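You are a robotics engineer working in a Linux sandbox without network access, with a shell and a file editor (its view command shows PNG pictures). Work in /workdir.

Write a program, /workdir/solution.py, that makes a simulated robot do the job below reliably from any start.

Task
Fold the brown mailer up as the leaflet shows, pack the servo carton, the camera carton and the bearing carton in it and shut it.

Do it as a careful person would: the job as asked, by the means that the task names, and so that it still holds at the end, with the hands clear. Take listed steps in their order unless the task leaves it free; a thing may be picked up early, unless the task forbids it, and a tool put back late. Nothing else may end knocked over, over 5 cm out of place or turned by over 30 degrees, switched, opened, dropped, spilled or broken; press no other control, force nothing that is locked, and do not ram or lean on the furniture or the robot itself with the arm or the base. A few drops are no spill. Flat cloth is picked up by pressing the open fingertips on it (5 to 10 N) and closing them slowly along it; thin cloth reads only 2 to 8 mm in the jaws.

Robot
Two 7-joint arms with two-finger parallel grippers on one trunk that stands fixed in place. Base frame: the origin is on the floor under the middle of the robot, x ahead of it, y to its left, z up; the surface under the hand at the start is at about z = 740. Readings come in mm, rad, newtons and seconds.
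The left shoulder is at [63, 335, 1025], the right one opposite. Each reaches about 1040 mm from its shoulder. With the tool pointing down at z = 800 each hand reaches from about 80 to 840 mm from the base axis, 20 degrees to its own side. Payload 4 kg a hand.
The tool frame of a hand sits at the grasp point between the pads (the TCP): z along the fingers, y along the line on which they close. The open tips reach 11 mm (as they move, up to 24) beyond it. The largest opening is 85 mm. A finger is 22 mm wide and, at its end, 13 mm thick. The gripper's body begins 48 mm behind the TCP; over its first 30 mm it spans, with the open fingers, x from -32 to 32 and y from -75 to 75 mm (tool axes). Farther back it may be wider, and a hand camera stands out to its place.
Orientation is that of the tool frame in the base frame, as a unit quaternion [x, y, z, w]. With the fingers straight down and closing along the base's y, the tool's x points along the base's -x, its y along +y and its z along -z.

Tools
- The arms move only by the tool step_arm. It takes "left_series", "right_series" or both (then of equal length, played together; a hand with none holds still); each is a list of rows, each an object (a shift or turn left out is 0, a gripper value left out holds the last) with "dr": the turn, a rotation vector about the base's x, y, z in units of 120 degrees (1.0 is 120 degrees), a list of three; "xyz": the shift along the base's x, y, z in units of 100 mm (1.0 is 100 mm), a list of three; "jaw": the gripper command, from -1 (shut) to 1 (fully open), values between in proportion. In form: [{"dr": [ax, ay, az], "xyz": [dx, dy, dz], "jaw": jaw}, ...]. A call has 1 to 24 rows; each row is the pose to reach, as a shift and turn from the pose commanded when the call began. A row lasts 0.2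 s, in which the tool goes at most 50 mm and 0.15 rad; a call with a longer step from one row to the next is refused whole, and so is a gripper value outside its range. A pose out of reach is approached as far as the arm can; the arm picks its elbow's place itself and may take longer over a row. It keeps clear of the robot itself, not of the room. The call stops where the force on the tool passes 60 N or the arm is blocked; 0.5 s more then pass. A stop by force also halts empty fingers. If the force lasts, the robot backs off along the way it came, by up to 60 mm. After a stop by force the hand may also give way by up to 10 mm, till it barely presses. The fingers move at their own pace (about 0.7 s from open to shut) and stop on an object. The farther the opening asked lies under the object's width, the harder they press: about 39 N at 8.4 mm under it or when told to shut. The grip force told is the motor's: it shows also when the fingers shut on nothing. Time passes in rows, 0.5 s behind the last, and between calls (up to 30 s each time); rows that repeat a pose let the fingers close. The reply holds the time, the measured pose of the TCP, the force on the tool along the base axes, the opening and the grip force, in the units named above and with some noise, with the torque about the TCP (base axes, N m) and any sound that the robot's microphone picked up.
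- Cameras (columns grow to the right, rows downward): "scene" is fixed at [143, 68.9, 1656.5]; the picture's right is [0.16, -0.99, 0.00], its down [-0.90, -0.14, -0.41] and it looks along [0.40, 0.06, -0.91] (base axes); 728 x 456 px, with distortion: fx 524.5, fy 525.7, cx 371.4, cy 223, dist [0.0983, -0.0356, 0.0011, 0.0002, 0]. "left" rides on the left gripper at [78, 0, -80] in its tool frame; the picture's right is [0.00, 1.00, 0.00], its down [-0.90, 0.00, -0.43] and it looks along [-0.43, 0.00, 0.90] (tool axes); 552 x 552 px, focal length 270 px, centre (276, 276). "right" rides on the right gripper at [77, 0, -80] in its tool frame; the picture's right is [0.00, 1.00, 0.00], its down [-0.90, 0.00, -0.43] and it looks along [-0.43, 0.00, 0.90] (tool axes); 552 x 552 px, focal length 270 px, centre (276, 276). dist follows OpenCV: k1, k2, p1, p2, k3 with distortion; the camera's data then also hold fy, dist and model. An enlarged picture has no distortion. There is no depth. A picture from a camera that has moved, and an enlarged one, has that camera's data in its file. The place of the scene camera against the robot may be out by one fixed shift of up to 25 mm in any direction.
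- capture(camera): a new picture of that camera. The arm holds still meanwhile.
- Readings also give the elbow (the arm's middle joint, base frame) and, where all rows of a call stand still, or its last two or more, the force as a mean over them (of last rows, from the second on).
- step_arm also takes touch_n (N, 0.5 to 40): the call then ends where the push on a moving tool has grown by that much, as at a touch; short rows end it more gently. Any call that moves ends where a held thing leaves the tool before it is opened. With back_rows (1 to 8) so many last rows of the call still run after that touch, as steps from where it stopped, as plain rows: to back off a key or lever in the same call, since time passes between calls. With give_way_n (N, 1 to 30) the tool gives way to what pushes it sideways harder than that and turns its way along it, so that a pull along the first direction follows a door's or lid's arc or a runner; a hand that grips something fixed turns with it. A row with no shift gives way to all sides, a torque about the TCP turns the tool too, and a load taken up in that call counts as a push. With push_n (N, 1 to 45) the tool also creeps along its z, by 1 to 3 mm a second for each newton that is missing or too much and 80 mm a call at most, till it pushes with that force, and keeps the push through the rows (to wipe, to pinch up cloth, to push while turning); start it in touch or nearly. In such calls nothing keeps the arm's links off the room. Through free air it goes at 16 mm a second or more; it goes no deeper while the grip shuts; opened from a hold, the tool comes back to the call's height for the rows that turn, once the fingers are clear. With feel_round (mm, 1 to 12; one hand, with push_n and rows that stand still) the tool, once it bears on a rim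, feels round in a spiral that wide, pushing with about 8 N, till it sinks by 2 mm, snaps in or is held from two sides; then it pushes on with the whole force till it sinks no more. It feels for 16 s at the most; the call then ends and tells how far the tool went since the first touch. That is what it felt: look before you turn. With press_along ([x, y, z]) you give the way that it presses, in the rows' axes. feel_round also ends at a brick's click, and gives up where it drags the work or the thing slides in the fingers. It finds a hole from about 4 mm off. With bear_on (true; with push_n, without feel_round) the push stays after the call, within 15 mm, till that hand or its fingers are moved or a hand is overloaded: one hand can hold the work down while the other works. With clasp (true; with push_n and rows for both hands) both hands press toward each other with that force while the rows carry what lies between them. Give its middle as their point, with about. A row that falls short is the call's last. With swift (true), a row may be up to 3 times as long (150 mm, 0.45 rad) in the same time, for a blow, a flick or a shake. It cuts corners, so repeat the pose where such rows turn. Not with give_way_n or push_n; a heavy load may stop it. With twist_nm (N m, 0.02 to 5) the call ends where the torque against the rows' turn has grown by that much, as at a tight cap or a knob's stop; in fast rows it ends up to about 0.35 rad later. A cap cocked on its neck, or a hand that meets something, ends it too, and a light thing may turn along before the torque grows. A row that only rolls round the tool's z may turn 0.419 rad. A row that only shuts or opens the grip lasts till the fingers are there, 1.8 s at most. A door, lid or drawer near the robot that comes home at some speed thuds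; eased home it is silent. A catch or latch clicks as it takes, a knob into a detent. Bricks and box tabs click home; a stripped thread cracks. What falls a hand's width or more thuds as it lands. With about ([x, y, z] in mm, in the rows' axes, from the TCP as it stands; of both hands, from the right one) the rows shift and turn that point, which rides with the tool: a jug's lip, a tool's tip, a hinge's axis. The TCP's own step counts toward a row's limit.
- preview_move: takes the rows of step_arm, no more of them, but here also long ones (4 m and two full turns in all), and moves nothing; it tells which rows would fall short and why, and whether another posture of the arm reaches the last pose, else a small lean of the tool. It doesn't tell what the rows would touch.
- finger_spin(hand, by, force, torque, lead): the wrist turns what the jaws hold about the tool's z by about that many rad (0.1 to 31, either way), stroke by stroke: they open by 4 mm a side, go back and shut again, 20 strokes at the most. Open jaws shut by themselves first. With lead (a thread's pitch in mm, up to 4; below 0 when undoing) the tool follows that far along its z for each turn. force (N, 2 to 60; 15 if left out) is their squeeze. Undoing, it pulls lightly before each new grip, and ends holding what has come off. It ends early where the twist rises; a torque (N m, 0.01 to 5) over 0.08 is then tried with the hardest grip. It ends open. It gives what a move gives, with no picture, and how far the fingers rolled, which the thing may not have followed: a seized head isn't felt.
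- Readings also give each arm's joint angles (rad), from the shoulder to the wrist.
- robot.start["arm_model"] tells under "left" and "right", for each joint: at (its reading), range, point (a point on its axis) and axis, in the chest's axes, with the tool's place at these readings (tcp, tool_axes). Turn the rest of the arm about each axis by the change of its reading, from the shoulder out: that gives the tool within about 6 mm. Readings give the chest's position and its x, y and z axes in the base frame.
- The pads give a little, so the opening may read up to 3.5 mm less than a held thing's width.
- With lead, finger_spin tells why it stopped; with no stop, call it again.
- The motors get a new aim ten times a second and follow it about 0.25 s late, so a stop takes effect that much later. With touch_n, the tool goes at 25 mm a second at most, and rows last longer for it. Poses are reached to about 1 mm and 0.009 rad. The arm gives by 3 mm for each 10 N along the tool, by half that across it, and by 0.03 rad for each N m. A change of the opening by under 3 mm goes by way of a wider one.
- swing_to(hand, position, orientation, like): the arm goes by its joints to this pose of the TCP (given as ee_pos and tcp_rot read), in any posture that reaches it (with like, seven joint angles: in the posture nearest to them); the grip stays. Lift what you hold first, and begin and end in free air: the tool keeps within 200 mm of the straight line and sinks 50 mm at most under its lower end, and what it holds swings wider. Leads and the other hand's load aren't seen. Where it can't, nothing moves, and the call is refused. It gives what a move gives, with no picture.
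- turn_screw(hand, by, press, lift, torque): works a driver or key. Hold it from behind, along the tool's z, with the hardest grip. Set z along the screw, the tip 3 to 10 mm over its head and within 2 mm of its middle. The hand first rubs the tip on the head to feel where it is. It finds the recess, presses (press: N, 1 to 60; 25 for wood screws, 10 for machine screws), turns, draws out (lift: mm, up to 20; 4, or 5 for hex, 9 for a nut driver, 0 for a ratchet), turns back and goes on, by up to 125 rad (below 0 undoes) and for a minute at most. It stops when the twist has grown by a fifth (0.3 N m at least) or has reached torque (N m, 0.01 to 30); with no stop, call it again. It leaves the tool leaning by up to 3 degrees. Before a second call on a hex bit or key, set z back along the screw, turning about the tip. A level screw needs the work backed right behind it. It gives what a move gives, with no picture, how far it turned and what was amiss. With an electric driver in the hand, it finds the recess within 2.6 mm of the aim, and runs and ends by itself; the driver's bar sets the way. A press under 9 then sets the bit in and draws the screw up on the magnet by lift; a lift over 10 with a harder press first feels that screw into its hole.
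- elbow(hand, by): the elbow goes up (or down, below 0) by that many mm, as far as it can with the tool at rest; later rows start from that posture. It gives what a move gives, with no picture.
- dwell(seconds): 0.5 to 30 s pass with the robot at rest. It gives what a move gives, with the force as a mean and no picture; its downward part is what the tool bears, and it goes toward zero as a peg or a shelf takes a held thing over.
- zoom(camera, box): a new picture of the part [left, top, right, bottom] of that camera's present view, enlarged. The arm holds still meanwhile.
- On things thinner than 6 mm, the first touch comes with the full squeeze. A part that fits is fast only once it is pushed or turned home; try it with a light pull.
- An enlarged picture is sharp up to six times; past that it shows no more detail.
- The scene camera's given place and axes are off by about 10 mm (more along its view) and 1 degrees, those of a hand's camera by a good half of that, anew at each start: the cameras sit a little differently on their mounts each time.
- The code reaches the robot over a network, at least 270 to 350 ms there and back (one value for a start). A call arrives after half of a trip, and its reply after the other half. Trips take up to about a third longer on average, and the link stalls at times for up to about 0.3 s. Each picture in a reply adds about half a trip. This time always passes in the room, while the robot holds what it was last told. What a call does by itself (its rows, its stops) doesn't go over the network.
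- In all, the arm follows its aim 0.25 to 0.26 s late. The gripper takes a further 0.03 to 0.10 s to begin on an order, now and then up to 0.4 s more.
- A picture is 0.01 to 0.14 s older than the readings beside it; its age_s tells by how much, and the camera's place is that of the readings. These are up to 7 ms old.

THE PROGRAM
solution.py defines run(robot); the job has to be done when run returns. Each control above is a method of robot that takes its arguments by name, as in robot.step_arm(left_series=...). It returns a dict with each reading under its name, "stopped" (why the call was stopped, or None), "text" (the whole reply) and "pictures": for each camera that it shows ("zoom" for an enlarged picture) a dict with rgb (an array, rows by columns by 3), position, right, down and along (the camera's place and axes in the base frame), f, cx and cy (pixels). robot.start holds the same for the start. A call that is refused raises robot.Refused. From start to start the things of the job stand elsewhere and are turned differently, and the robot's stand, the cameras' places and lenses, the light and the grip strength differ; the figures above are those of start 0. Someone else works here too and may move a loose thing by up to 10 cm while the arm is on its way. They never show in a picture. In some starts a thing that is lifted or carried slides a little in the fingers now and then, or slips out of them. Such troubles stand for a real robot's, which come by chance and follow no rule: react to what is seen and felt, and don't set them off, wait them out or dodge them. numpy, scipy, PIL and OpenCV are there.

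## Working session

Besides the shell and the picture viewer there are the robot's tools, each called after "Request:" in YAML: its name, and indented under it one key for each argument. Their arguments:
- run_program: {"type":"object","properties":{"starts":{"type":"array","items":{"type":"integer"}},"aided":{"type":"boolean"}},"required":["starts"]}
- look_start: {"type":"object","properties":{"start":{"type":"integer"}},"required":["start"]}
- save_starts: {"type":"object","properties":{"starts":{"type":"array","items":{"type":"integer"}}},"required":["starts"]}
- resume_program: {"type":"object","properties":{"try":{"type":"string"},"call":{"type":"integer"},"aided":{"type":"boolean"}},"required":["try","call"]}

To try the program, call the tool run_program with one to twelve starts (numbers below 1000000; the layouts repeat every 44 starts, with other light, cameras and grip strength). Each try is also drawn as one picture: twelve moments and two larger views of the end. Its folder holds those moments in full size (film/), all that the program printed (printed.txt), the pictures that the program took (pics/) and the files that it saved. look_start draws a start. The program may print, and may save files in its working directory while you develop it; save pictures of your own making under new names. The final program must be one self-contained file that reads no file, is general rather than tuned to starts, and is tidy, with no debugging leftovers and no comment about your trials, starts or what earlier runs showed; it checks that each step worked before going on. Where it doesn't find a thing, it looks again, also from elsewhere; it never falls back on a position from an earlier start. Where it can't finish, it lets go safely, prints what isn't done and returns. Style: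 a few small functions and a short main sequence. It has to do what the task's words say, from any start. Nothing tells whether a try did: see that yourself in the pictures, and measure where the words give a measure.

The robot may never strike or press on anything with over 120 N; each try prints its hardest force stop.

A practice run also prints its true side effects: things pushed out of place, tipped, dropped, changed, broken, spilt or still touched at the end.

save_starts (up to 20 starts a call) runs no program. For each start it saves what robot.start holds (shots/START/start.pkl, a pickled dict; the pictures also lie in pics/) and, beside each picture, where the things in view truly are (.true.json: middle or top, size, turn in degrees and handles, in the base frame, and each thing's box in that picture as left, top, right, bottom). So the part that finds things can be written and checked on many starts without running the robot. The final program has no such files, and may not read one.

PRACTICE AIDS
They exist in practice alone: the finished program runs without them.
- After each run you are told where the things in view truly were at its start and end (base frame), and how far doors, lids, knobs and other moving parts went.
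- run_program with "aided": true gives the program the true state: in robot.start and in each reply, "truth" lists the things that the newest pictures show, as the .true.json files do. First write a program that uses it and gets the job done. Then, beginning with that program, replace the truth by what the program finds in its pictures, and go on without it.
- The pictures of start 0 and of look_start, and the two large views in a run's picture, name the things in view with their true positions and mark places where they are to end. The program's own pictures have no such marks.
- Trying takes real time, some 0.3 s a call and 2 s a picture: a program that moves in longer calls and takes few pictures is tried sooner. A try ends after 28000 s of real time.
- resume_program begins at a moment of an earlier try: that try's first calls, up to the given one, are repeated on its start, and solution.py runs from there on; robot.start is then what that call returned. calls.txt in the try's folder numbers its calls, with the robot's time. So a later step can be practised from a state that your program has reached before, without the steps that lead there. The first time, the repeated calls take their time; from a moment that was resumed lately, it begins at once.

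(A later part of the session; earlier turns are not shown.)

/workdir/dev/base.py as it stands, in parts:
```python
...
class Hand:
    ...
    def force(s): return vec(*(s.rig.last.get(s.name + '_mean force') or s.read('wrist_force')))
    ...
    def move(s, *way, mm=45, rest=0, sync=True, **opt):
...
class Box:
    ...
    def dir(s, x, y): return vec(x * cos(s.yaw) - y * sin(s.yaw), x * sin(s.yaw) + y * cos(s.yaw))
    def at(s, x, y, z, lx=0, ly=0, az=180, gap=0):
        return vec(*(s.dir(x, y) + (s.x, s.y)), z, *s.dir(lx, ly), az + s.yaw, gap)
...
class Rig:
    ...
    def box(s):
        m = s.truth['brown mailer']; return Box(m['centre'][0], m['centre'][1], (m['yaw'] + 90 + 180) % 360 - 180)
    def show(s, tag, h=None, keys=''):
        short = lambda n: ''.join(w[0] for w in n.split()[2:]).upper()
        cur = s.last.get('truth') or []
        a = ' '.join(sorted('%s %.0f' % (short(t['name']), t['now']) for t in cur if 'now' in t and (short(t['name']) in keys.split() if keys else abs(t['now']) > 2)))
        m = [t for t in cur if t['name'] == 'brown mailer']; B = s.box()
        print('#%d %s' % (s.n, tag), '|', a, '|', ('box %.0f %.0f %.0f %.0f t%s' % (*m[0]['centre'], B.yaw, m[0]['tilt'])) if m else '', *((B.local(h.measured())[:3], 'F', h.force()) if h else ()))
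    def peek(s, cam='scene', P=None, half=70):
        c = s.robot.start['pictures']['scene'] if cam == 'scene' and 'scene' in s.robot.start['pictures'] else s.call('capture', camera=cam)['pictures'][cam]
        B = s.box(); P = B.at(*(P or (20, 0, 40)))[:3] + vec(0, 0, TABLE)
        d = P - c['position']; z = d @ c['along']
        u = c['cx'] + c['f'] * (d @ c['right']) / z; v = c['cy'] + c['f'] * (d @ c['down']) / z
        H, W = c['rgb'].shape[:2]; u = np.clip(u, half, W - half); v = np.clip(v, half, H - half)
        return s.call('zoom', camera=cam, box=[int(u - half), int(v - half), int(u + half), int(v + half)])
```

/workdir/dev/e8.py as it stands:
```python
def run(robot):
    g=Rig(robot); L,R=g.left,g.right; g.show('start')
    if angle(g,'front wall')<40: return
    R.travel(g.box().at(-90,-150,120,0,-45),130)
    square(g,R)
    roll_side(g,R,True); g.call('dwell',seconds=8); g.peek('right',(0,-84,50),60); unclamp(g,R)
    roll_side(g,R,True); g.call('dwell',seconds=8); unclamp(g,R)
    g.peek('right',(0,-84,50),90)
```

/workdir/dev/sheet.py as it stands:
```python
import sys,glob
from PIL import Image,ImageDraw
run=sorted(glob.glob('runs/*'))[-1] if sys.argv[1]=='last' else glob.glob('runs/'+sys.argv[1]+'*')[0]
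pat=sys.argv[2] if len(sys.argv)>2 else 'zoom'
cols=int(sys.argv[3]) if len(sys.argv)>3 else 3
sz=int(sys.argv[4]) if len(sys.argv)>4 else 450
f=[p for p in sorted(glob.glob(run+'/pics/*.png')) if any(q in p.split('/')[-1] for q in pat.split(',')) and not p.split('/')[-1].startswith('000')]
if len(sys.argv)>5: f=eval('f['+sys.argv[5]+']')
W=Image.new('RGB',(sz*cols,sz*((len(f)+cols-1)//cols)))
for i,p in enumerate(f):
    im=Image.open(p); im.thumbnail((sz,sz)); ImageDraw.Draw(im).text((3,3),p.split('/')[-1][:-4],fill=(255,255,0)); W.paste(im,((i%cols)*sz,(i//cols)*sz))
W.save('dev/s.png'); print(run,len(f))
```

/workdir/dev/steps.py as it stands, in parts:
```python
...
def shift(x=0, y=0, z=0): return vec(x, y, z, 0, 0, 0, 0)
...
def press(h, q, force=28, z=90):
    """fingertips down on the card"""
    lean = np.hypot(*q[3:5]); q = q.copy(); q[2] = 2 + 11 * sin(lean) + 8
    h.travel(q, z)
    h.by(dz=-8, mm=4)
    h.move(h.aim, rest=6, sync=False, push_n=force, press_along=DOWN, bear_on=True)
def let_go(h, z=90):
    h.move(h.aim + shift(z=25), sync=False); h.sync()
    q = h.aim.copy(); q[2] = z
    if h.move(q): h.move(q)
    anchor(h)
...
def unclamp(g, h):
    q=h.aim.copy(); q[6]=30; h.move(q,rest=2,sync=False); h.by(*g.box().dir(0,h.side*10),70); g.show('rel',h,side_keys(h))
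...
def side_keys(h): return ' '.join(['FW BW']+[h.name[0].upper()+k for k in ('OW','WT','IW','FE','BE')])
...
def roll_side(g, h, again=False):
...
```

Request:
resume_program:
  try: "034_start21"
  call: 135
  aided: true

```text
start 21: the program ran to its end; ended at 486 s after 28 calls; force stops 1, the hardest at 60 N; side effects: spares mailer left front ear is still touched; picture: runs/035_start21/film.png
truly, at the start (base frame, mm): brown mailer middle [456.0, 126.0, 741.0], turned -92.0 degrees; servo carton middle [515.0, -161.0, 750.0], turned 57.0 degrees; brown mailer inside top [460.0, 126.0, 742.0], turned -92.0 degrees; camera carton middle [593.0, -195.0, 748.0], turned -164.0 degrees; bearing carton middle [414.0, -190.0, 748.0], turned 55.0 degrees; brown mailer left back ear middle [539.0, 230.0, 741.0], turned to 0.0 degrees (shut 90.0, open 0.0); brown mailer back wall middle [538.0, 124.0, 741.0], turned to -0.0 degrees (shut 90.0, open 0.0); brown mailer left outer wall middle [459.0, 244.0, 741.0], turned to -0.0 degrees (shut 90.0, open 0.0); brown mailer left wall top middle [460.0, 277.0, 741.0], turned to -0.0 degrees (shut 90.0, open 0.0); brown mailer left lid wing middle [621.0, 221.0, 741.0], turned to 0.0 degrees (shut 90.0, open 0.0); brown mailer lid middle [618.0, 122.0, 741.0], turned to -0.0 degrees (shut 90.0, open 0.0); blue plug middle [578.0, -385.0, 745.0], turned -90.0 degrees; brown mailer left inner wall middle [461.0, 309.0, 741.0], turned to -0.0 degrees (shut 90.0, open 0.0); brown mailer left front ear middle [379.0, 235.0, 741.0], turned to -0.0 degrees (shut 90.0, open 0.0); blue lead middle [471.0, -415.0, 742.0]; brown mailer front wall middle [375.0, 128.0, 741.0], turned to 0.0 degrees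 (shut 90.0, open 0.0)
truly, at the end (base frame, mm): brown mailer middle [411.0, 131.0, 741.0], turned -95.0 degrees; servo carton middle [515.0, -161.0, 750.0], turned 57.0 degrees; brown mailer inside top [415.0, 131.0, 742.0], turned -95.0 degrees; camera carton middle [593.0, -195.0, 748.0], turned -164.0 degrees; bearing carton middle [414.0, -190.0, 748.0], turned 55.0 degrees; brown mailer left front ear middle [388.0, 225.0, 771.0], turned to 71.0 degrees (shut 90.0, open 0.0); brown mailer left back ear middle [453.0, 219.0, 772.0], turned to 71.3 degrees (shut 90.0, open 0.0); brown mailer right inner wall middle [401.0, 24.0, 816.0], turned to 72.7 degrees (shut 90.0, open 0.0); brown mailer left outer wall middle [422.0, 248.0, 741.0], turned to 0.3 degrees (shut 90.0, open 0.0); brown mailer right lid wing middle [466.0, 27.0, 852.0], turned to 6.4 degrees (shut 90.0, open 0.0); brown mailer left wall top middle [425.0, 281.0, 742.0], turned to -0.1 degrees (shut 90.0, open 0.0); brown mailer right wall top middle [400.0, 6.0, 791.0], turned to 7.3 degrees (shut 90.0, open 0.0); brown mailer front wall middle [359.0, 136.0, 771.0], turned to 86.9 degrees (shut 90.0, open 0.0); brown mailer right front ear middle [373.0, 49.0, 771.0], turned to 86.7 degrees (shut 90.0, open 0.0); brown mailer right back ear middle [436.0, 44.0, 773.0], turned to 87.8 degrees (shut 90.0, open 0.0); brown mailer right outer wall middle [402.0, 26.0, 765.0], turned to 51.5 degrees (shut 90.0, open 0.0)
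truly, parts that move: brown mailer left back ear turns from 90 (shut) to 0 (open) degrees: 0 at the start, -1 to 148.4 on the way, 71.3 at the end; brown mailer back wall turns from 90 (shut) to 0 (open) degrees: -0 at the start, -0.1 to 92.1 on the way, 91.8 at the end; brown mailer left outer wall turns from 90 (shut) to 0 (open) degrees: -0 at the start, -0.1 to 2.2 on the way, 0.3 at the end; brown mailer left wall top turns from 90 (shut) to 0 (open) degrees: -0 at the start, -0.8 to -0 on the way, -0.1 at the end; brown mailer left lid wing turns from 90 (shut) to 0 (open) degrees: 0 at the start, 0 to 0 on the way, 0 at the end; brown mailer lid turns from 90 (shut) to 0 (open) degrees: -0 at the start, -0.4 to 14.7 on the way, -0.2 at the end; brown mailer left inner wall turns from 90 (shut) to 0 (open) degrees: -0 at the start, -0 to 0.9 on the way, 0.5 at the end; brown mailer left front ear turns from 90 (shut) to 0 (open) degrees: -0 at the start, -20 to 152.9 on the way, 71 at the end
#0 start | BW 82 FW 88 LBE 87 LFE 90 RBE 88 RFE 87 RIW 73 RLW 8 RWT 31 | box 417 145 741 0 t0
#3 front | BW 81 FW 88 | box 420 145 741 2 t0 [-65.9 -69.3  40.8] F [ 0.2 -1.3  0.3]
#4 behind | BW 81 FW 88 L -0 | box 420 145 741 2 t0 [ 117.9 -117.6  109.8] F [0.2 0.1 0.4]
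#5 back | BW 84 FW 88 | box 409 147 741 -5 t0 [  71.6 -107.3  109.7] F [1.  0.3 0.3]
#6 rel | BW 83 FW 88 L -0 | box 409 147 741 -5 t0 [ 124.9 -182.1  110.3] F [ 0.4 -0.8  0.4]
#8 fork | BW 81 FW 88 RBE 88 RFE 86 RIW 80 ROW 60 RWT 32 | box 413 171 741 -6 t0 [ -8.3 -92.2  54.8] F [0.  0.2 0.2]
#9 roll 135 | BW 85 FW 88 RBE 121 RFE 88 RIW 119 ROW 76 RWT -7 | box 413 168 741 -6 t0 [ -7.  -81.8  53.5] F [-1.5  7.5 24.7]
#10 roll 165 | BW 92 FW 88 RBE 144 RFE 89 RIW 115 ROW 82 RWT -3 | box 413 163 741 -6 t0 [ -6.7 -77.   53. ] F [-0.5 11.6 31.9]
#11 roll 180 | BW 92 FW 88 RBE 141 RFE 88 RIW 114 ROW 82 RWT -1 | box 413 160 741 -5 t0 [ -7.5 -76.8  53.4] F [-0.7 12.8 35.3]
#12 squeeze | BW 92 FW 88 RBE 140 RFE 89 RIW 114 ROW 82 RWT -1 | box 413 160 741 -5 t0 [ -7.4 -77.1  53.3] F [-0.8 12.3 35.1]
38.5 32.6
#17 rel | BW 83 FW 87 RBE 88 RFE 87 RIW 73 ROW 52 RWT 9 | box 410 143 741 -5 t0 [ -8.5 -87.2  87. ] F [ 0.8 -0.1  0.6]
#19 fork | BW 82 FW 87 RBE 88 RFE 87 RIW 92 ROW 69 RWT 16 | box 413 158 741 -6 t0 [ -8.3 -84.5  54.9] F [-1.  -0.6  0.3]
#20 roll 135 | BW 87 FW 87 RBE 123 RFE 89 RIW 121 ROW 82 RWT -10 | box 414 155 741 -6 t0 [ -6.8 -74.5  50.8] F [-1.3  6.5 21.4]
#21 roll 165 | BW 92 FW 87 RBE 138 RFE 89 RIW 121 ROW 87 RWT -10 | box 414 150 741 -5 t0 [ -7.4 -72.4  51. ] F [-0.8  7.9 29.9]
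#22 roll 180 | BW 92 FW 87 RBE 134 RFE 89 RIW 119 ROW 87 RWT -6 | box 414 149 741 -5 t0 [ -7.4 -72.3  51.2] F [ 0.2 12.2 31.9]
#23 squeeze | BW 92 FW 87 RBE 131 RFE 89 RIW 118 ROW 86 RWT -5 | box 414 149 741 -5 t0 [ -7.4 -72.9  51.1] F [ 0.3 12.  32. ]
37.0 28.5
#26 rel | FW 87 RBE 88 RFE 87 RIW 73 ROW 52 RWT 7 | box 411 131 741 -5 t0 [ -8.  -82.   94.3] F [0.5 0.  0.7]
```

```bash
cd /workdir; python3 - <<'EOF'
a=[float(l.split()[1]) for l in open('runs/034_start21/calls.txt')]; b=[float(l.split()[1]) for l in open('runs/035_start21/calls.txt')]
for i in range(1,135):
    da,db=a[i]-a[i-1],b[i]-b[i-1]
    if abs(da-db)>0.5: print(i+1,round(da,1),round(db,1))
EOF
head -32 runs/034_start21/printed.txt | cut -c1-120
```

```text
18 2.8 2.2
42 2.6 1.8
48 2.7 2.0
52 6.2 5.7
56 6.9 6.2
57 4.0 3.3
71 2.4 3.1
73 2.9 2.1
79 1.2 2.1
102 1.3 2.0
106 1.3 2.0
109 3.2 3.9
111 2.9 3.6
126 3.4 4.1
131 3.0 3.8
#8 pre 7 |  | box 457 126 741 -1 t0 [-123.1  -26.7   -0.2] F [-8.7  0.3  6. ]
#9 pre 11 |  | box 459 126 741 -1 t0 [-122.6  -27.1    0.1] F [-10.7  -0.1   6.5]
#10 pre 14 |  | box 460 126 741 -1 t0 [-123.3  -27.     0. ] F [-13.8  -2.1   7.8]
#11 lift | FW 55 | box 463 125 741 0 t0 [-97.8 -25.3  49.6] F [-7.6 -2.4  7.1]
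#12 holder | FW 24 | box 463 125 741 0 t0 [29.2 19.9  0.8] F [ 1.8  1.9 26.2]
#18 hold | FW 24 | box 461 125 741 0 t0 [  2.4 180.2   1.5] F [-3.1  0.  24. ]
#20 138 | FW 135 LFE 0 RFE 0 | box 465 126 741 1 t0 [-32.8 -45.8  32.6] F [-1.   0.3  2.5]
#22 152 | FW 146 LFE -18 RFE -18 | box 465 126 741 1 t0 [-27.  -45.8  25.4] F [-3.2 -1.   6.7]
#24 rel | FW 87 LFE -6 RFE -6 | box 465 126 741 1 t0 [-88.9 -45.1 103.7] F [0.2 0.2 0.2]
#32 pinch | FW 90 | box 464 126 741 1 t0 [-51.5 -34.7  42.6] F [ 0.1  0.2 -0.1]
#33 carried | FW 90 | box 413 150 741 0 t0 [-51.1 -34.8  42.7] F [ 0.2 -0.3  0.3]
#39 hold | FW 87 LFE -6 RFE -6 | box 413 150 741 0 t0 [ 5.7 -8.8  1.2] F [-4.6 -5.3 22.7]
#43 pre 7 | FW 87 LFE -6 RFE -6 | box 413 150 741 0 t0 [277.    9.9   1.9] F [11.1 -0.9 -0. ]
#44 pre 9 | FW 87 LFE -6 RFE -6 | box 413 150 741 0 t0 [276.7  11.    2.4] F [13.2 -0.6  0.4]
#45 lift | FW 87 LFE -6 RFE -6 TF 64 | box 412 151 741 1 t0 [248.1   4.8  45.4] F [3.4 0.3 0.8]
#46 holder | FW 87 LFE -6 RFE -6 TF 29 | box 412 151 741 1 t0 [ 5.9 -8.6  1.3] F [-5.  -4.7 26.2]
#55 hold | FW 87 RFE -6 | box 413 151 741 1 t0 [  -2.5 -180.5    3.7] F [-2.9 -3.1 23.1]
#59 pinch | BW -0 L 0 LBE 0 RBE 0 TF 90 | box 412 151 741 1 t0 [211.8 -19.4  29.7] F [1.3 0.1 2.5]
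#62 arc | FW 87 L 14 RBE -6 TF -39 | box 412 151 742 1 t0 [-97.5 -18.3 109.2] F [-1.5  1.8  2.5]
#65 rel | BW 82 FW 87 L 4 RBE -1 TF 1 | box 413 151 741 1 t0 [ 62.8 -19.7 232.6] F [ 0.7 -0.4 -1.1]
#73 hold | BW 81 FW 87 L 4 LFE -6 RFE -6 | box 414 151 741 1 t0 [ -1.2 -52.    1.8] F [-3.7 -5.6 23.3]
#77 ear | BW 73 FW 87 LBE 146 | box 414 152 741 1 t0 [29.5 65.7 17.2] F [-0.3  0.5  0.3]
#78 rel | BW 73 FW 87 LBE 87 | box 414 152 741 1 t0 [ 24.9 127.8  17. ] F [ 0.4  0.  -0.1]
#83 ear | BW 73 FW 79 LFE 153 | box 414 152 741 1 t0 [-30.6  66.1  16.8] F [0.4 0.7 0.4]
#84 rel | BW 73 FW 79 LFE 91 | box 414 152 741 1 t0 [-25.2 129.7  17.5] F [-0.5 -0.4 -0.2]
SHORT right [410.5  97.   28.1  -0.1   0.1 -88.9  12. ] [ -0.4  -0.4 -18.3   0.1  -0.1  -0.2   0. ]
#94 hold | BW 73 FW 79 L 3 LBE 87 LFE 91 RFE -6 | box 414 152 741 1 t0 [-1.9 55.7  2.3] F [-4.5  2.4 24.6]
#98 ear | BW 74 FW 79 RBE 148 | box 414 151 741 1 t0 [ 29.4 -65.4  17.2] F [-0.3 -0.5  0.2]
#99 rel | BW 74 FW 79 RBE 88 | box 414 151 741 1 t0 [  24.4 -127.4   16. ] F [1.1 0.1 0.2]
#104 ear | BW 74 FW 79 RFE 147 | box 415 151 741 1 t0 [-29.4 -66.3  19. ] F [ 0.6 -0.5  0.2]
#105 rel | BW 74 FW 78 RFE 87 | box 415 151 741 0 t0 [ -23.7 -128.3   18.7] F [ 0.2 -1.2 -0.5]
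#108 front | BW 74 FW 92 | box 415 151 741 0 t0 [-61.5 -73.7  39.5] F [-0.8 -0.8 -0.6]
```

```bash
cd /workdir; sed -i "s/    R.travel(g.box().at(-90,-150,120,0,-45),130)/    print(L.force()); let_go(L,40); press(L,g.box().at(-3,55,0,0,0,90,12),z=40); R.travel(g.box().at(-90,-150,120,0,-45),130)/" dev/e8.py; dev/mk e8
```

```text
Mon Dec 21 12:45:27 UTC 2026
```

Request:
resume_program:
  try: "034_start21"
  call: 135
  aided: true

```text
start 21: the program ran to its end; ended at 499 s after 34 calls; force stops 0; side effects: spares mailer is still touched; picture: runs/036_start21/film.png
truly, at the start (base frame, mm): brown mailer middle [456.0, 126.0, 741.0], turned -92.0 degrees; servo carton middle [515.0, -161.0, 750.0], turned 57.0 degrees; brown mailer inside top [460.0, 126.0, 742.0], turned -92.0 degrees; camera carton middle [593.0, -195.0, 748.0], turned -164.0 degrees; bearing carton middle [414.0, -190.0, 748.0], turned 55.0 degrees; brown mailer left back ear middle [539.0, 230.0, 741.0], turned to 0.0 degrees (shut 90.0, open 0.0); brown mailer back wall middle [538.0, 124.0, 741.0], turned to -0.0 degrees (shut 90.0, open 0.0); brown mailer left outer wall middle [459.0, 244.0, 741.0], turned to -0.0 degrees (shut 90.0, open 0.0); brown mailer left wall top middle [460.0, 277.0, 741.0], turned to -0.0 degrees (shut 90.0, open 0.0); brown mailer left lid wing middle [621.0, 221.0, 741.0], turned to 0.0 degrees (shut 90.0, open 0.0); brown mailer lid middle [618.0, 122.0, 741.0], turned to -0.0 degrees (shut 90.0, open 0.0); blue plug middle [578.0, -385.0, 745.0], turned -90.0 degrees; brown mailer left inner wall middle [461.0, 309.0, 741.0], turned to -0.0 degrees (shut 90.0, open 0.0); brown mailer left front ear middle [379.0,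 235.0, 741.0], turned to -0.0 degrees (shut 90.0, open 0.0); blue lead middle [471.0, -415.0, 742.0]; brown mailer front wall middle [375.0, 128.0, 741.0], turned to 0.0 degrees (shut 90.0, open 0.0)
truly, at the end (base frame, mm): brown mailer middle [419.0, 143.0, 741.0], turned -90.0 degrees; servo carton middle [515.0, -161.0, 750.0], turned 57.0 degrees; brown mailer inside top [423.0, 143.0, 742.0], turned -90.0 degrees; camera carton middle [593.0, -195.0, 748.0], turned -164.0 degrees; bearing carton middle [414.0, -190.0, 748.0], turned 55.0 degrees; brown mailer left front ear middle [389.0, 228.0, 771.0], turned to 90.1 degrees (shut 90.0, open 0.0); brown mailer left back ear middle [451.0, 229.0, 772.0], turned to 87.1 degrees (shut 90.0, open 0.0); brown mailer right inner wall middle [418.0, 45.0, 807.0], turned to 73.1 degrees (shut 90.0, open 0.0); brown mailer left outer wall middle [419.0, 261.0, 741.0], turned to 0.4 degrees (shut 90.0, open 0.0); brown mailer right lid wing middle [478.0, 44.0, 852.0], turned to 8.8 degrees (shut 90.0, open 0.0); brown mailer front wall middle [366.0, 144.0, 771.0], turned to 87.6 degrees (shut 90.0, open 0.0); brown mailer right wall top middle [418.0, 19.0, 792.0], turned to 30.3 degrees (shut 90.0, open 0.0); brown mailer back wall middle [473.0, 143.0, 771.0], turned to 83.0 degrees (shut 90.0, open 0.0); brown mailer right front ear middle [388.0, 58.0, 771.0], turned to 86.7 degrees (shut 90.0, open 0.0); brown mailer right outer wall middle [418.0, 38.0, 765.0], turned to 51.8 degrees (shut 90.0, open 0.0); brown mailer left wall top middle [419.0, 294.0, 742.0], turned to -0.1 degrees (shut 90.0, open 0.0)
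truly, parts that move: brown mailer left back ear turns from 90 (shut) to 0 (open) degrees: 0 at the start, 0 to 87.2 on the way, 87.1 at the end; brown mailer back wall turns from 90 (shut) to 0 (open) degrees: -0 at the start, -0 to 86 on the way, 83 at the end; brown mailer left outer wall turns from 90 (shut) to 0 (open) degrees: -0 at the start, -0 to 0.5 on the way, 0.4 at the end; brown mailer left wall top turns from 90 (shut) to 0 (open) degrees: -0 at the start, -0.1 to -0 on the way, -0.1 at the end; brown mailer left lid wing turns from 90 (shut) to 0 (open) degrees: 0 at the start, 0 to 0 on the way, 0 at the end; brown mailer lid turns from 90 (shut) to 0 (open) degrees: -0 at the start, -0.3 to 3.4 on the way, 1.4 at the end; brown mailer left inner wall turns from 90 (shut) to 0 (open) degrees: -0 at the start, -0 to 0.5 on the way, 0.5 at the end; brown mailer left front ear turns from 90 (shut) to 0 (open) degrees: -0 at the start, -0 to 90.2 on the way, 90.1 at the end
#0 start | BW 82 FW 88 LBE 87 LFE 90 RFE 87 RIW 73 RLW 8 ROW 52 RWT 31 | box 417 145 741 0 t0
[-0.3  0.1 -0.7]
#9 front | BW 82 FW 92 L -0 | box 417 144 741 0 t0 [-61.6 -72.5  40.4] F [-2.2  0.3  1.1]
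#10 behind | BW 82 FW 88 L -0 | box 417 144 741 0 t0 [ 127.8 -113.3  109.6] F [-0.2 -0.8 -0.3]
#11 back | BW 86 FW 88 L 3 | box 417 144 741 0 t0 [  55.3 -111.6  110.5] F [ 4.   0.4 -0.3]
#12 rel | BW 83 FW 88 L 1 | box 417 144 741 0 t0 [  97.8 -188.5  110.8] F [-0.2  0.2 -0.2]
#14 fork | BW 83 FW 88 RFE 89 RIW 73 ROW 87 RWT 30 | box 417 144 741 0 t0 [ -8.7 -69.2  53.7] F [ 0.3 -1.1 -0.2]
#15 roll 135 | BW 83 FW 88 RFE 89 RIW 99 ROW 88 RWT 38 | box 418 144 741 0 t0 [ -9.6 -73.   34.8] F [ 0.5 -0.9  0.4]
#16 roll 165 | BW 83 FW 88 RFE 90 RIW 122 ROW 90 RWT 45 | box 418 144 741 0 t0 [-10.2 -80.9  26.2] F [0.3 0.5 0.6]
#17 roll 180 | BW 83 FW 88 RFE 90 RIW 124 ROW 90 RWT 56 | box 418 144 741 0 t0 [ -9.6 -84.4  24.3] F [-0.   1.9 -0.2]
#18 squeeze | BW 83 FW 88 RFE 90 RIW 123 ROW 90 RWT 56 | box 418 144 741 0 t0 [ -9.6 -84.4  24.3] F [-0.4  2.1 -0.3]
7.6 25.0
#23 rel | BW 83 FW 88 RFE 87 RIW 73 ROW 52 RWT 30 | box 418 144 741 0 t0 [ -9.4 -95.7  96.2] F [ 0.1 -0.4  0.3]
#25 fork | BW 83 FW 88 RFE 89 RIW 73 ROW 89 RWT 31 | box 418 144 741 0 t0 [ -8.1 -68.5  54.7] F [ 0.8 -1.8 -0.4]
#26 roll 135 | BW 83 FW 88 RFE 89 RIW 98 ROW 88 RWT 39 | box 418 144 741 0 t0 [ -7.3 -73.6  35.3] F [ 0.1 -1.   0.5]
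#27 roll 165 | BW 83 FW 88 RFE 90 RIW 119 ROW 90 RWT 46 | box 418 144 741 0 t0 [ -7.4 -80.5  29. ] F [ 0.3 -0.9  1.6]
#28 roll 180 | BW 83 FW 88 RFE 90 RIW 124 ROW 90 RWT 56 | box 418 144 741 0 t0 [ -8.2 -84.6  26.6] F [-1.5  1.9  1.1]
#29 squeeze | BW 83 FW 88 RFE 90 RIW 123 ROW 90 RWT 57 | box 418 144 741 0 t0 [ -8.1 -84.6  26.5] F [-1.6  1.8  0.8]
7.6 23.8
#32 rel | BW 83 FW 88 RFE 87 RIW 73 ROW 52 RWT 30 | box 419 143 741 0 t0 [ -9.3 -93.8  97.6] F [ 0.  -0.5  0.3]
```

```bash
cd /workdir; cat > dev/e8.py <<'EOF'
def run(robot):
    g=Rig(robot); L,R=g.left,g.right; K=side_keys(R)
    let_go(L,40); press(L,g.box().at(-3,55,0,0,0,90,12),z=40)
    roll_side(g,R,True); B=g.box(); s=-1
    P=lambda x,z,l,gap: B.at(x,s*(88.2-gap/2),z,l,0,180,gap)
    R.move(P(-8,28,0,12),rest=2,sync=False); g.show('loose',R,K)
    R.move(P(27,38,-35,12),rest=2,sync=False); g.show('tilt',R,K)
    for z in (30,26,22,18,14,10):
        R.move(P(27,z,-35,12),rest=2,mm=2,sync=False); g.show('z %d'%z,R,K)
        if R.force()[2]>18: break
    g.peek('right',(0,-84,50),110)
    R.move(P(27,z,-35,6),rest=3,sync=False); g.show('sq',R,K)
    R.move(P(27,z,-35,14),rest=3,sync=False); g.show('op',R,K)
    unclamp(g,R)
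    g.peek('right',(0,-84,50),90)
EOF
dev/mk e8
```

```text
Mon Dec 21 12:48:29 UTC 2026
```

Request:
resume_program:
  try: "034_start21"
  call: 135
  aided: true

```text
start 21: the program ran to its end; ended at 465 s after 28 calls; force stops 0; side effects: spares mailer is still touched; spares mailer right inner is still touched; picture: runs/037_start21/film.png
truly, at the start (base frame, mm): brown mailer middle [456.0, 126.0, 741.0], turned -92.0 degrees; servo carton middle [515.0, -161.0, 750.0], turned 57.0 degrees; brown mailer inside top [460.0, 126.0, 742.0], turned -92.0 degrees; camera carton middle [593.0, -195.0, 748.0], turned -164.0 degrees; bearing carton middle [414.0, -190.0, 748.0], turned 55.0 degrees; brown mailer left back ear middle [539.0, 230.0, 741.0], turned to 0.0 degrees (shut 90.0, open 0.0); brown mailer back wall middle [538.0, 124.0, 741.0], turned to -0.0 degrees (shut 90.0, open 0.0); brown mailer left outer wall middle [459.0, 244.0, 741.0], turned to -0.0 degrees (shut 90.0, open 0.0); brown mailer left wall top middle [460.0, 277.0, 741.0], turned to -0.0 degrees (shut 90.0, open 0.0); brown mailer left lid wing middle [621.0, 221.0, 741.0], turned to 0.0 degrees (shut 90.0, open 0.0); brown mailer lid middle [618.0, 122.0, 741.0], turned to -0.0 degrees (shut 90.0, open 0.0); blue plug middle [578.0, -385.0, 745.0], turned -90.0 degrees; brown mailer left inner wall middle [461.0, 309.0, 741.0], turned to -0.0 degrees (shut 90.0, open 0.0); brown mailer left front ear middle [379.0, 235.0, 741.0], turned to -0.0 degrees (shut 90.0, open 0.0); blue lead middle [471.0, -415.0, 742.0]; brown mailer front wall middle [375.0, 128.0, 741.0], turned to 0.0 degrees (shut 90.0, open 0.0)
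truly, at the end (base frame, mm): brown mailer middle [421.0, 145.0, 741.0], turned -88.0 degrees; servo carton middle [515.0, -161.0, 750.0], turned 57.0 degrees; brown mailer inside top [425.0, 145.0, 742.0], turned -88.0 degrees; camera carton middle [593.0, -195.0, 748.0], turned -164.0 degrees; bearing carton middle [414.0, -190.0, 748.0], turned 55.0 degrees; brown mailer right inner wall middle [424.0, 51.0, 804.0], turned to 75.0 degrees (shut 90.0, open 0.0); brown mailer left front ear middle [388.0, 228.0, 771.0], turned to 90.1 degrees (shut 90.0, open 0.0); brown mailer left back ear middle [452.0, 231.0, 773.0], turned to 87.1 degrees (shut 90.0, open 0.0); brown mailer right wall top middle [425.0, 22.0, 793.0], turned to 35.8 degrees (shut 90.0, open 0.0); brown mailer right lid wing middle [489.0, 48.0, 851.0], turned to 8.0 degrees (shut 90.0, open 0.0); brown mailer left outer wall middle [418.0, 262.0, 741.0], turned to 0.3 degrees (shut 90.0, open 0.0); brown mailer right outer wall middle [425.0, 40.0, 766.0], turned to 53.9 degrees (shut 90.0, open 0.0); brown mailer front wall middle [369.0, 143.0, 771.0], turned to 87.2 degrees (shut 90.0, open 0.0); brown mailer right front ear middle [394.0, 59.0, 771.0], turned to 86.7 degrees (shut 90.0, open 0.0); brown mailer back wall middle [477.0, 147.0, 771.0], turned to 81.5 degrees (shut 90.0, open 0.0); brown mailer left wall top middle [417.0, 295.0, 742.0], turned to -0.1 degrees (shut 90.0, open 0.0)
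truly, parts that move: brown mailer left back ear turns from 90 (shut) to 0 (open) degrees: 0 at the start, 0 to 87.2 on the way, 87.1 at the end; brown mailer back wall turns from 90 (shut) to 0 (open) degrees: -0 at the start, -0 to 81.9 on the way, 81.5 at the end; brown mailer left outer wall turns from 90 (shut) to 0 (open) degrees: -0 at the start, -0 to 0.5 on the way, 0.3 at the end; brown mailer left wall top turns from 90 (shut) to 0 (open) degrees: -0 at the start, -0.1 to -0 on the way, -0.1 at the end; brown mailer left lid wing turns from 90 (shut) to 0 (open) degrees: 0 at the start, 0 to 0 on the way, 0 at the end; brown mailer lid turns from 90 (shut) to 0 (open) degrees: -0 at the start, -0.3 to -0 on the way, -0.3 at the end; brown mailer left inner wall turns from 90 (shut) to 0 (open) degrees: -0 at the start, -0 to -0 on the way, -0 at the end; brown mailer left front ear turns from 90 (shut) to 0 (open) degrees: -0 at the start, -0 to 90.2 on the way, 90.1 at the end
#8 fork | BW 82 FW 88 RFE 89 RIW 73 ROW 88 RWT 30 | box 417 145 741 0 t0 [ -7.7 -68.7  53.8] F [-0.8 -0.8 -0.3]
#9 roll 135 | BW 82 FW 87 RFE 90 RIW 98 ROW 90 RWT 38 | box 417 145 741 0 t0 [ -7.2 -72.4  35.1] F [ 0.7 -1.1  0.9]
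#10 roll 165 | BW 82 FW 87 RFE 90 RIW 120 ROW 90 RWT 44 | box 417 145 741 0 t0 [ -6.9 -80.2  29. ] F [ 0.1 -2.4  2.1]
#11 roll 180 | BW 82 FW 87 RFE 90 RIW 124 ROW 90 RWT 54 | box 417 145 741 0 t0 [ -7.7 -83.8  26.2] F [0.5 0.1 1.1]
#12 squeeze | BW 82 FW 87 RFE 90 RIW 123 ROW 90 RWT 56 | box 417 145 741 0 t0 [ -7.4 -84.5  25.8] F [-1.3 -1.2  0.5]
7.6 29.3
#13 loose | BW 82 FW 87 RFE 90 RIW 122 ROW 90 RWT 50 | box 417 145 741 0 t0 [ -6.5 -82.1  26.6] F [-0.8 -2.  -0.6]
#14 tilt | BW 82 FW 87 RFE 90 RIW 124 ROW 90 RWT 46 | box 421 145 741 2 t0 [ 20.9 -82.3  37.6] F [-1.1 -1.5  0.5]
#15 z 30 | BW 81 FW 87 RFE 90 RIW 124 ROW 90 RWT 49 | box 421 145 741 2 t0 [ 21.3 -82.7  29.5] F [ 0.4 -0.3  1.9]
#16 z 26 | BW 81 FW 87 RFE 90 RIW 123 ROW 90 RWT 50 | box 421 145 741 2 t0 [ 21.3 -82.5  25.1] F [-0.4 -0.9  1.7]
#17 z 22 | BW 81 FW 87 RFE 90 RIW 123 ROW 90 RWT 51 | box 421 145 741 2 t0 [ 21.2 -82.5  21. ] F [ 0.3 -0.5  1.7]
#18 z 18 | BW 81 FW 87 RFE 90 RIW 123 ROW 90 RWT 52 | box 421 145 741 2 t0 [ 21.2 -82.6  17.7] F [-0.7 -1.1  2. ]
#19 z 14 | BW 81 FW 87 RFE 90 RIW 123 ROW 90 RWT 52 | box 421 145 741 2 t0 [ 20.9 -82.6  13.4] F [-0.4 -1.1  2.3]
#20 z 10 | BW 81 FW 87 RFE 90 RIW 119 ROW 90 RWT 56 | box 421 145 741 2 t0 [ 20.9 -82.4  12.8] F [-2.1 -1.9  9.5]
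#23 sq | BW 81 FW 87 RIW 122 ROW 90 RWT 58 | box 421 145 741 2 t0 [ 20.9 -84.5  12.5] F [-0.1  0.   8.8]
#24 op | BW 81 FW 87 RIW 107 ROW 90 RWT 68 | box 421 145 741 2 t0 [ 20.9 -83.5  12. ] F [-1.8 -5.4  7.8]
#26 rel | BW 82 FW 87 RIW 75 ROW 54 RWT 35 | box 421 145 741 2 t0 [ 22.2 -91.3  78.6] F [-0.5 -0.1 -0.6]
```

```bash
cd /workdir; python3 dev/sheet.py last right,zoom 4 400; cat > dev/e8.py <<'EOF'
def run(robot):
    g=Rig(robot); L,R=g.left,g.right; K=side_keys(R)
    let_go(L,40); press(L,g.box().at(-3,55,0,0,0,90,12),z=40)
    roll_side(g,R,True); B=g.box(); s=-1
    P=lambda x,z,l,gap: B.at(x,s*(88.2-gap/2),z,l,0,180,gap)
    R.move(P(-8,28,0,16),rest=2,sync=False); g.show('loose',R,K)
    R.move(P(24,38,-45,16),rest=2,sync=False); g.show('tilt',R,K)
    R.move(P(24,38,-45,12),rest=2,sync=False)
    for z in (30,26,23,20,17,14,11):
        R.move(P(24,z,-45,12),rest=2,mm=2,sync=False); g.show('z %d'%z,R,K)
        if R.force()[2]>16: break
    R.move(P(24,z,-45,8),rest=3,sync=False); g.show('sq',R,K)
    R.move(P(24,z,-45,0)+shift(*B.dir(0,3.7)),rest=3,sync=False); g.show('sq',R,K)
    R.move(P(24,z,-45,14),rest=3,sync=False); g.show('op',R,K)
    R.move(P(24,40,-45,20),P(-8,90,0,30),sync=False); g.show('rel',R,K)
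    g.peek('right',(0,-84,50),90)
EOF
dev/mk e8
```

```text
runs/037_start21 4
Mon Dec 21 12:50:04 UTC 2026
```

View /workdir/dev/s.png

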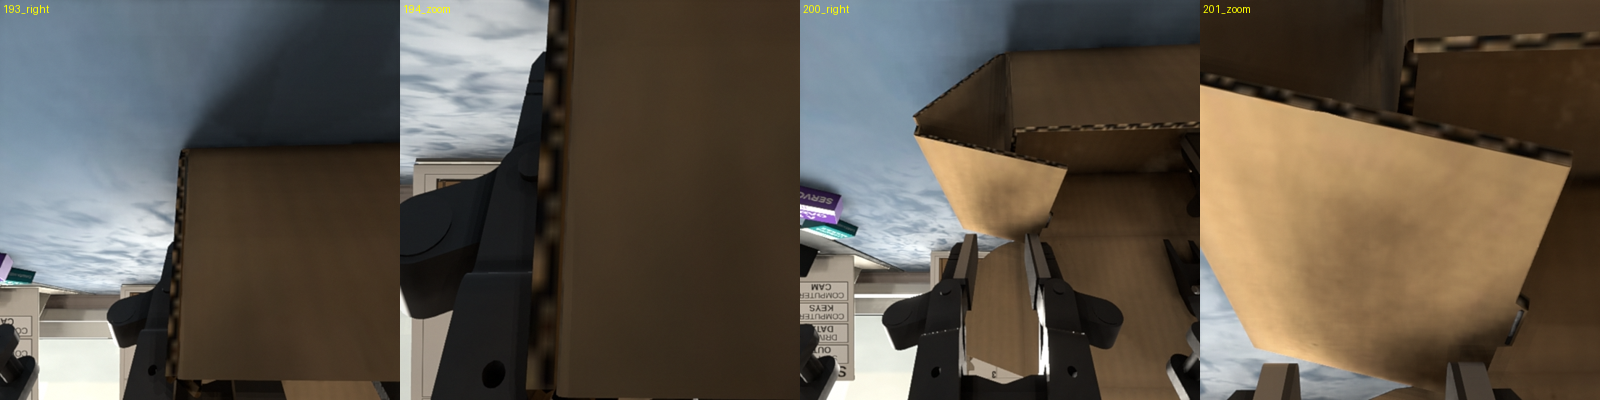

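Request:
resume_program:
  try: "034_start21"
  call: 135
  aided: true

```text
start 21: the program ran to its end; ended at 467 s after 27 calls; force stops 0; side effects: spares mailer is still touched; picture: runs/038_start21/film.png
truly, at the start (base frame, mm): brown mailer middle [456.0, 126.0, 741.0], turned -92.0 degrees; servo carton middle [515.0, -161.0, 750.0], turned 57.0 degrees; brown mailer inside top [460.0, 126.0, 742.0], turned -92.0 degrees; camera carton middle [593.0, -195.0, 748.0], turned -164.0 degrees; bearing carton middle [414.0, -190.0, 748.0], turned 55.0 degrees; brown mailer left back ear middle [539.0, 230.0, 741.0], turned to 0.0 degrees (shut 90.0, open 0.0); brown mailer back wall middle [538.0, 124.0, 741.0], turned to -0.0 degrees (shut 90.0, open 0.0); brown mailer left outer wall middle [459.0, 244.0, 741.0], turned to -0.0 degrees (shut 90.0, open 0.0); brown mailer left wall top middle [460.0, 277.0, 741.0], turned to -0.0 degrees (shut 90.0, open 0.0); brown mailer left lid wing middle [621.0, 221.0, 741.0], turned to 0.0 degrees (shut 90.0, open 0.0); brown mailer lid middle [618.0, 122.0, 741.0], turned to -0.0 degrees (shut 90.0, open 0.0); blue plug middle [578.0, -385.0, 745.0], turned -90.0 degrees; brown mailer left inner wall middle [461.0, 309.0, 741.0], turned to -0.0 degrees (shut 90.0, open 0.0); brown mailer left front ear middle [379.0, 235.0, 741.0], turned to -0.0 degrees (shut 90.0, open 0.0); blue lead middle [471.0, -415.0, 742.0]; brown mailer front wall middle [375.0, 128.0, 741.0], turned to 0.0 degrees (shut 90.0, open 0.0)
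truly, at the end (base frame, mm): brown mailer middle [418.0, 144.0, 741.0], turned -90.0 degrees; servo carton middle [515.0, -161.0, 750.0], turned 57.0 degrees; brown mailer inside top [422.0, 144.0, 742.0], turned -90.0 degrees; camera carton middle [593.0, -195.0, 748.0], turned -164.0 degrees; bearing carton middle [414.0, -190.0, 748.0], turned 55.0 degrees; brown mailer left front ear middle [388.0, 228.0, 771.0], turned to 90.1 degrees (shut 90.0, open 0.0); brown mailer left back ear middle [451.0, 229.0, 773.0], turned to 87.1 degrees (shut 90.0, open 0.0); brown mailer right wall top middle [419.0, 59.0, 802.0], turned to 80.8 degrees (shut 90.0, open 0.0); brown mailer left outer wall middle [418.0, 261.0, 741.0], turned to 0.4 degrees (shut 90.0, open 0.0); brown mailer front wall middle [366.0, 144.0, 771.0], turned to 87.4 degrees (shut 90.0, open 0.0); brown mailer right lid wing middle [481.0, 45.0, 852.0], turned to 8.0 degrees (shut 90.0, open 0.0); brown mailer back wall middle [474.0, 144.0, 771.0], turned to 82.6 degrees (shut 90.0, open 0.0); brown mailer right inner wall middle [419.0, 63.0, 773.0], turned to 98.4 degrees (shut 90.0, open 0.0); brown mailer right outer wall middle [419.0, 57.0, 772.0], turned to 89.6 degrees (shut 90.0, open 0.0); brown mailer right front ear middle [388.0, 60.0, 771.0], turned to 89.4 degrees (shut 90.0, open 0.0); brown mailer right back ear middle [451.0, 60.0, 773.0], turned to 89.5 degrees (shut 90.0, open 0.0)
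truly, parts that move: brown mailer left back ear turns from 90 (shut) to 0 (open) degrees: 0 at the start, 0 to 87.2 on the way, 87.1 at the end; brown mailer back wall turns from 90 (shut) to 0 (open) degrees: -0 at the start, -0 to 82.6 on the way, 82.6 at the end; brown mailer left outer wall turns from 90 (shut) to 0 (open) degrees: -0 at the start, -0 to 0.5 on the way, 0.4 at the end; brown mailer left wall top turns from 90 (shut) to 0 (open) degrees: -0 at the start, -0.1 to -0 on the way, -0.1 at the end; brown mailer left lid wing turns from 90 (shut) to 0 (open) degrees: 0 at the start, 0 to 0 on the way, 0 at the end; brown mailer lid turns from 90 (shut) to 0 (open) degrees: -0 at the start, -0.3 to -0 on the way, -0.3 at the end; brown mailer left inner wall turns from 90 (shut) to 0 (open) degrees: -0 at the start, -0 to -0 on the way, -0 at the end; brown mailer left front ear turns from 90 (shut) to 0 (open) degrees: -0 at the start, -0 to 90.2 on the way, 90.1 at the end
#8 fork | BW 82 FW 88 RFE 89 RIW 73 ROW 88 RWT 30 | box 417 144 741 0 t0 [ -8.2 -68.   53.9] F [ 0.5 -0.8 -0.5]
#9 roll 135 | BW 82 FW 87 RFE 89 RIW 97 ROW 89 RWT 38 | box 417 144 741 0 t0 [ -7.8 -71.6  34.6] F [ 0.5 -1.   1.4]
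#10 roll 165 | BW 82 FW 87 RFE 90 RIW 120 ROW 90 RWT 44 | box 417 144 741 0 t0 [ -7.  -79.4  28.8] F [-0.8 -2.1  2.2]
#11 roll 180 | BW 82 FW 87 RFE 90 RIW 123 ROW 90 RWT 56 | box 417 144 741 0 t0 [ -6.9 -83.8  26.5] F [ 1.4 -2.2  2. ]
#12 squeeze | BW 82 FW 88 RFE 90 RIW 123 ROW 90 RWT 57 | box 417 144 741 0 t0 [ -6.9 -83.8  26.5] F [ 1.6 -2.4  1.9]
7.9 23.9
#13 loose | BW 82 FW 88 RFE 90 RIW 119 ROW 90 RWT 47 | box 417 144 741 0 t0 [ -7.5 -79.8  27. ] F [ 0.3 -1.4  0.4]
#14 tilt | BW 82 FW 87 RFE 90 RIW 121 ROW 90 RWT 44 | box 418 144 741 0 t0 [ 23.4 -80.1  37.7] F [-0.6 -0.7  0. ]
#16 z 30 | BW 82 FW 87 RFE 90 RIW 124 ROW 90 RWT 48 | box 418 144 741 0 t0 [ 24.2 -81.8  35.2] F [-1.8  1.2  1.6]
#17 z 26 | BW 82 FW 87 RFE 90 RIW 124 ROW 90 RWT 51 | box 418 144 741 0 t0 [ 23.1 -82.8  26.4] F [-0.4  1.4  0.8]
#18 z 23 | BW 82 FW 87 RFE 90 RIW 123 ROW 90 RWT 52 | box 418 144 741 0 t0 [ 23.  -82.7  23.5] F [0.5 0.8 1.4]
#19 z 20 | BW 82 FW 87 RFE 90 RIW 118 ROW 90 RWT 57 | box 418 144 741 0 t0 [ 22.8 -82.5  22.8] F [-0.2  1.5  6.8]
#20 z 17 | BW 82 FW 87 RFE 90 RIW 104 ROW 90 RWT 72 | box 418 144 741 0 t0 [ 22.6 -82.2  21. ] F [-2.6  0.3 11.5]
#21 z 14 | BW 82 FW 87 RFE 89 RIW 103 ROW 90 RWT 72 | box 418 144 741 0 t0 [ 22.6 -82.4  20.5] F [-2.1  0.1 17.1]
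#22 sq | BW 82 FW 87 RFE 89 RIW 107 ROW 90 RWT 71 | box 418 144 741 0 t0 [ 22.6 -83.7  20.5] F [-1.   5.7 17.5]
#23 sq | BW 82 FW 87 RFE 90 RIW 107 ROW 90 RWT 73 | box 418 144 741 0 t0 [ 22.6 -84.6  20.4] F [-2.2  2.  16.5]
#24 op | BW 82 FW 87 RFE 90 RIW 98 ROW 90 RWT 82 | box 418 144 741 0 t0 [ 23.  -83.7  19.7] F [-3.3 -3.4 14.1]
HEARD 25 heard: click
#25 rel | BW 83 FW 87 RFE 89 RIW 98 ROW 90 RWT 81 | box 418 144 741 0 t0 [ -9.6 -73.6  90.3] F [-0.3 -0.4  0.4]
```

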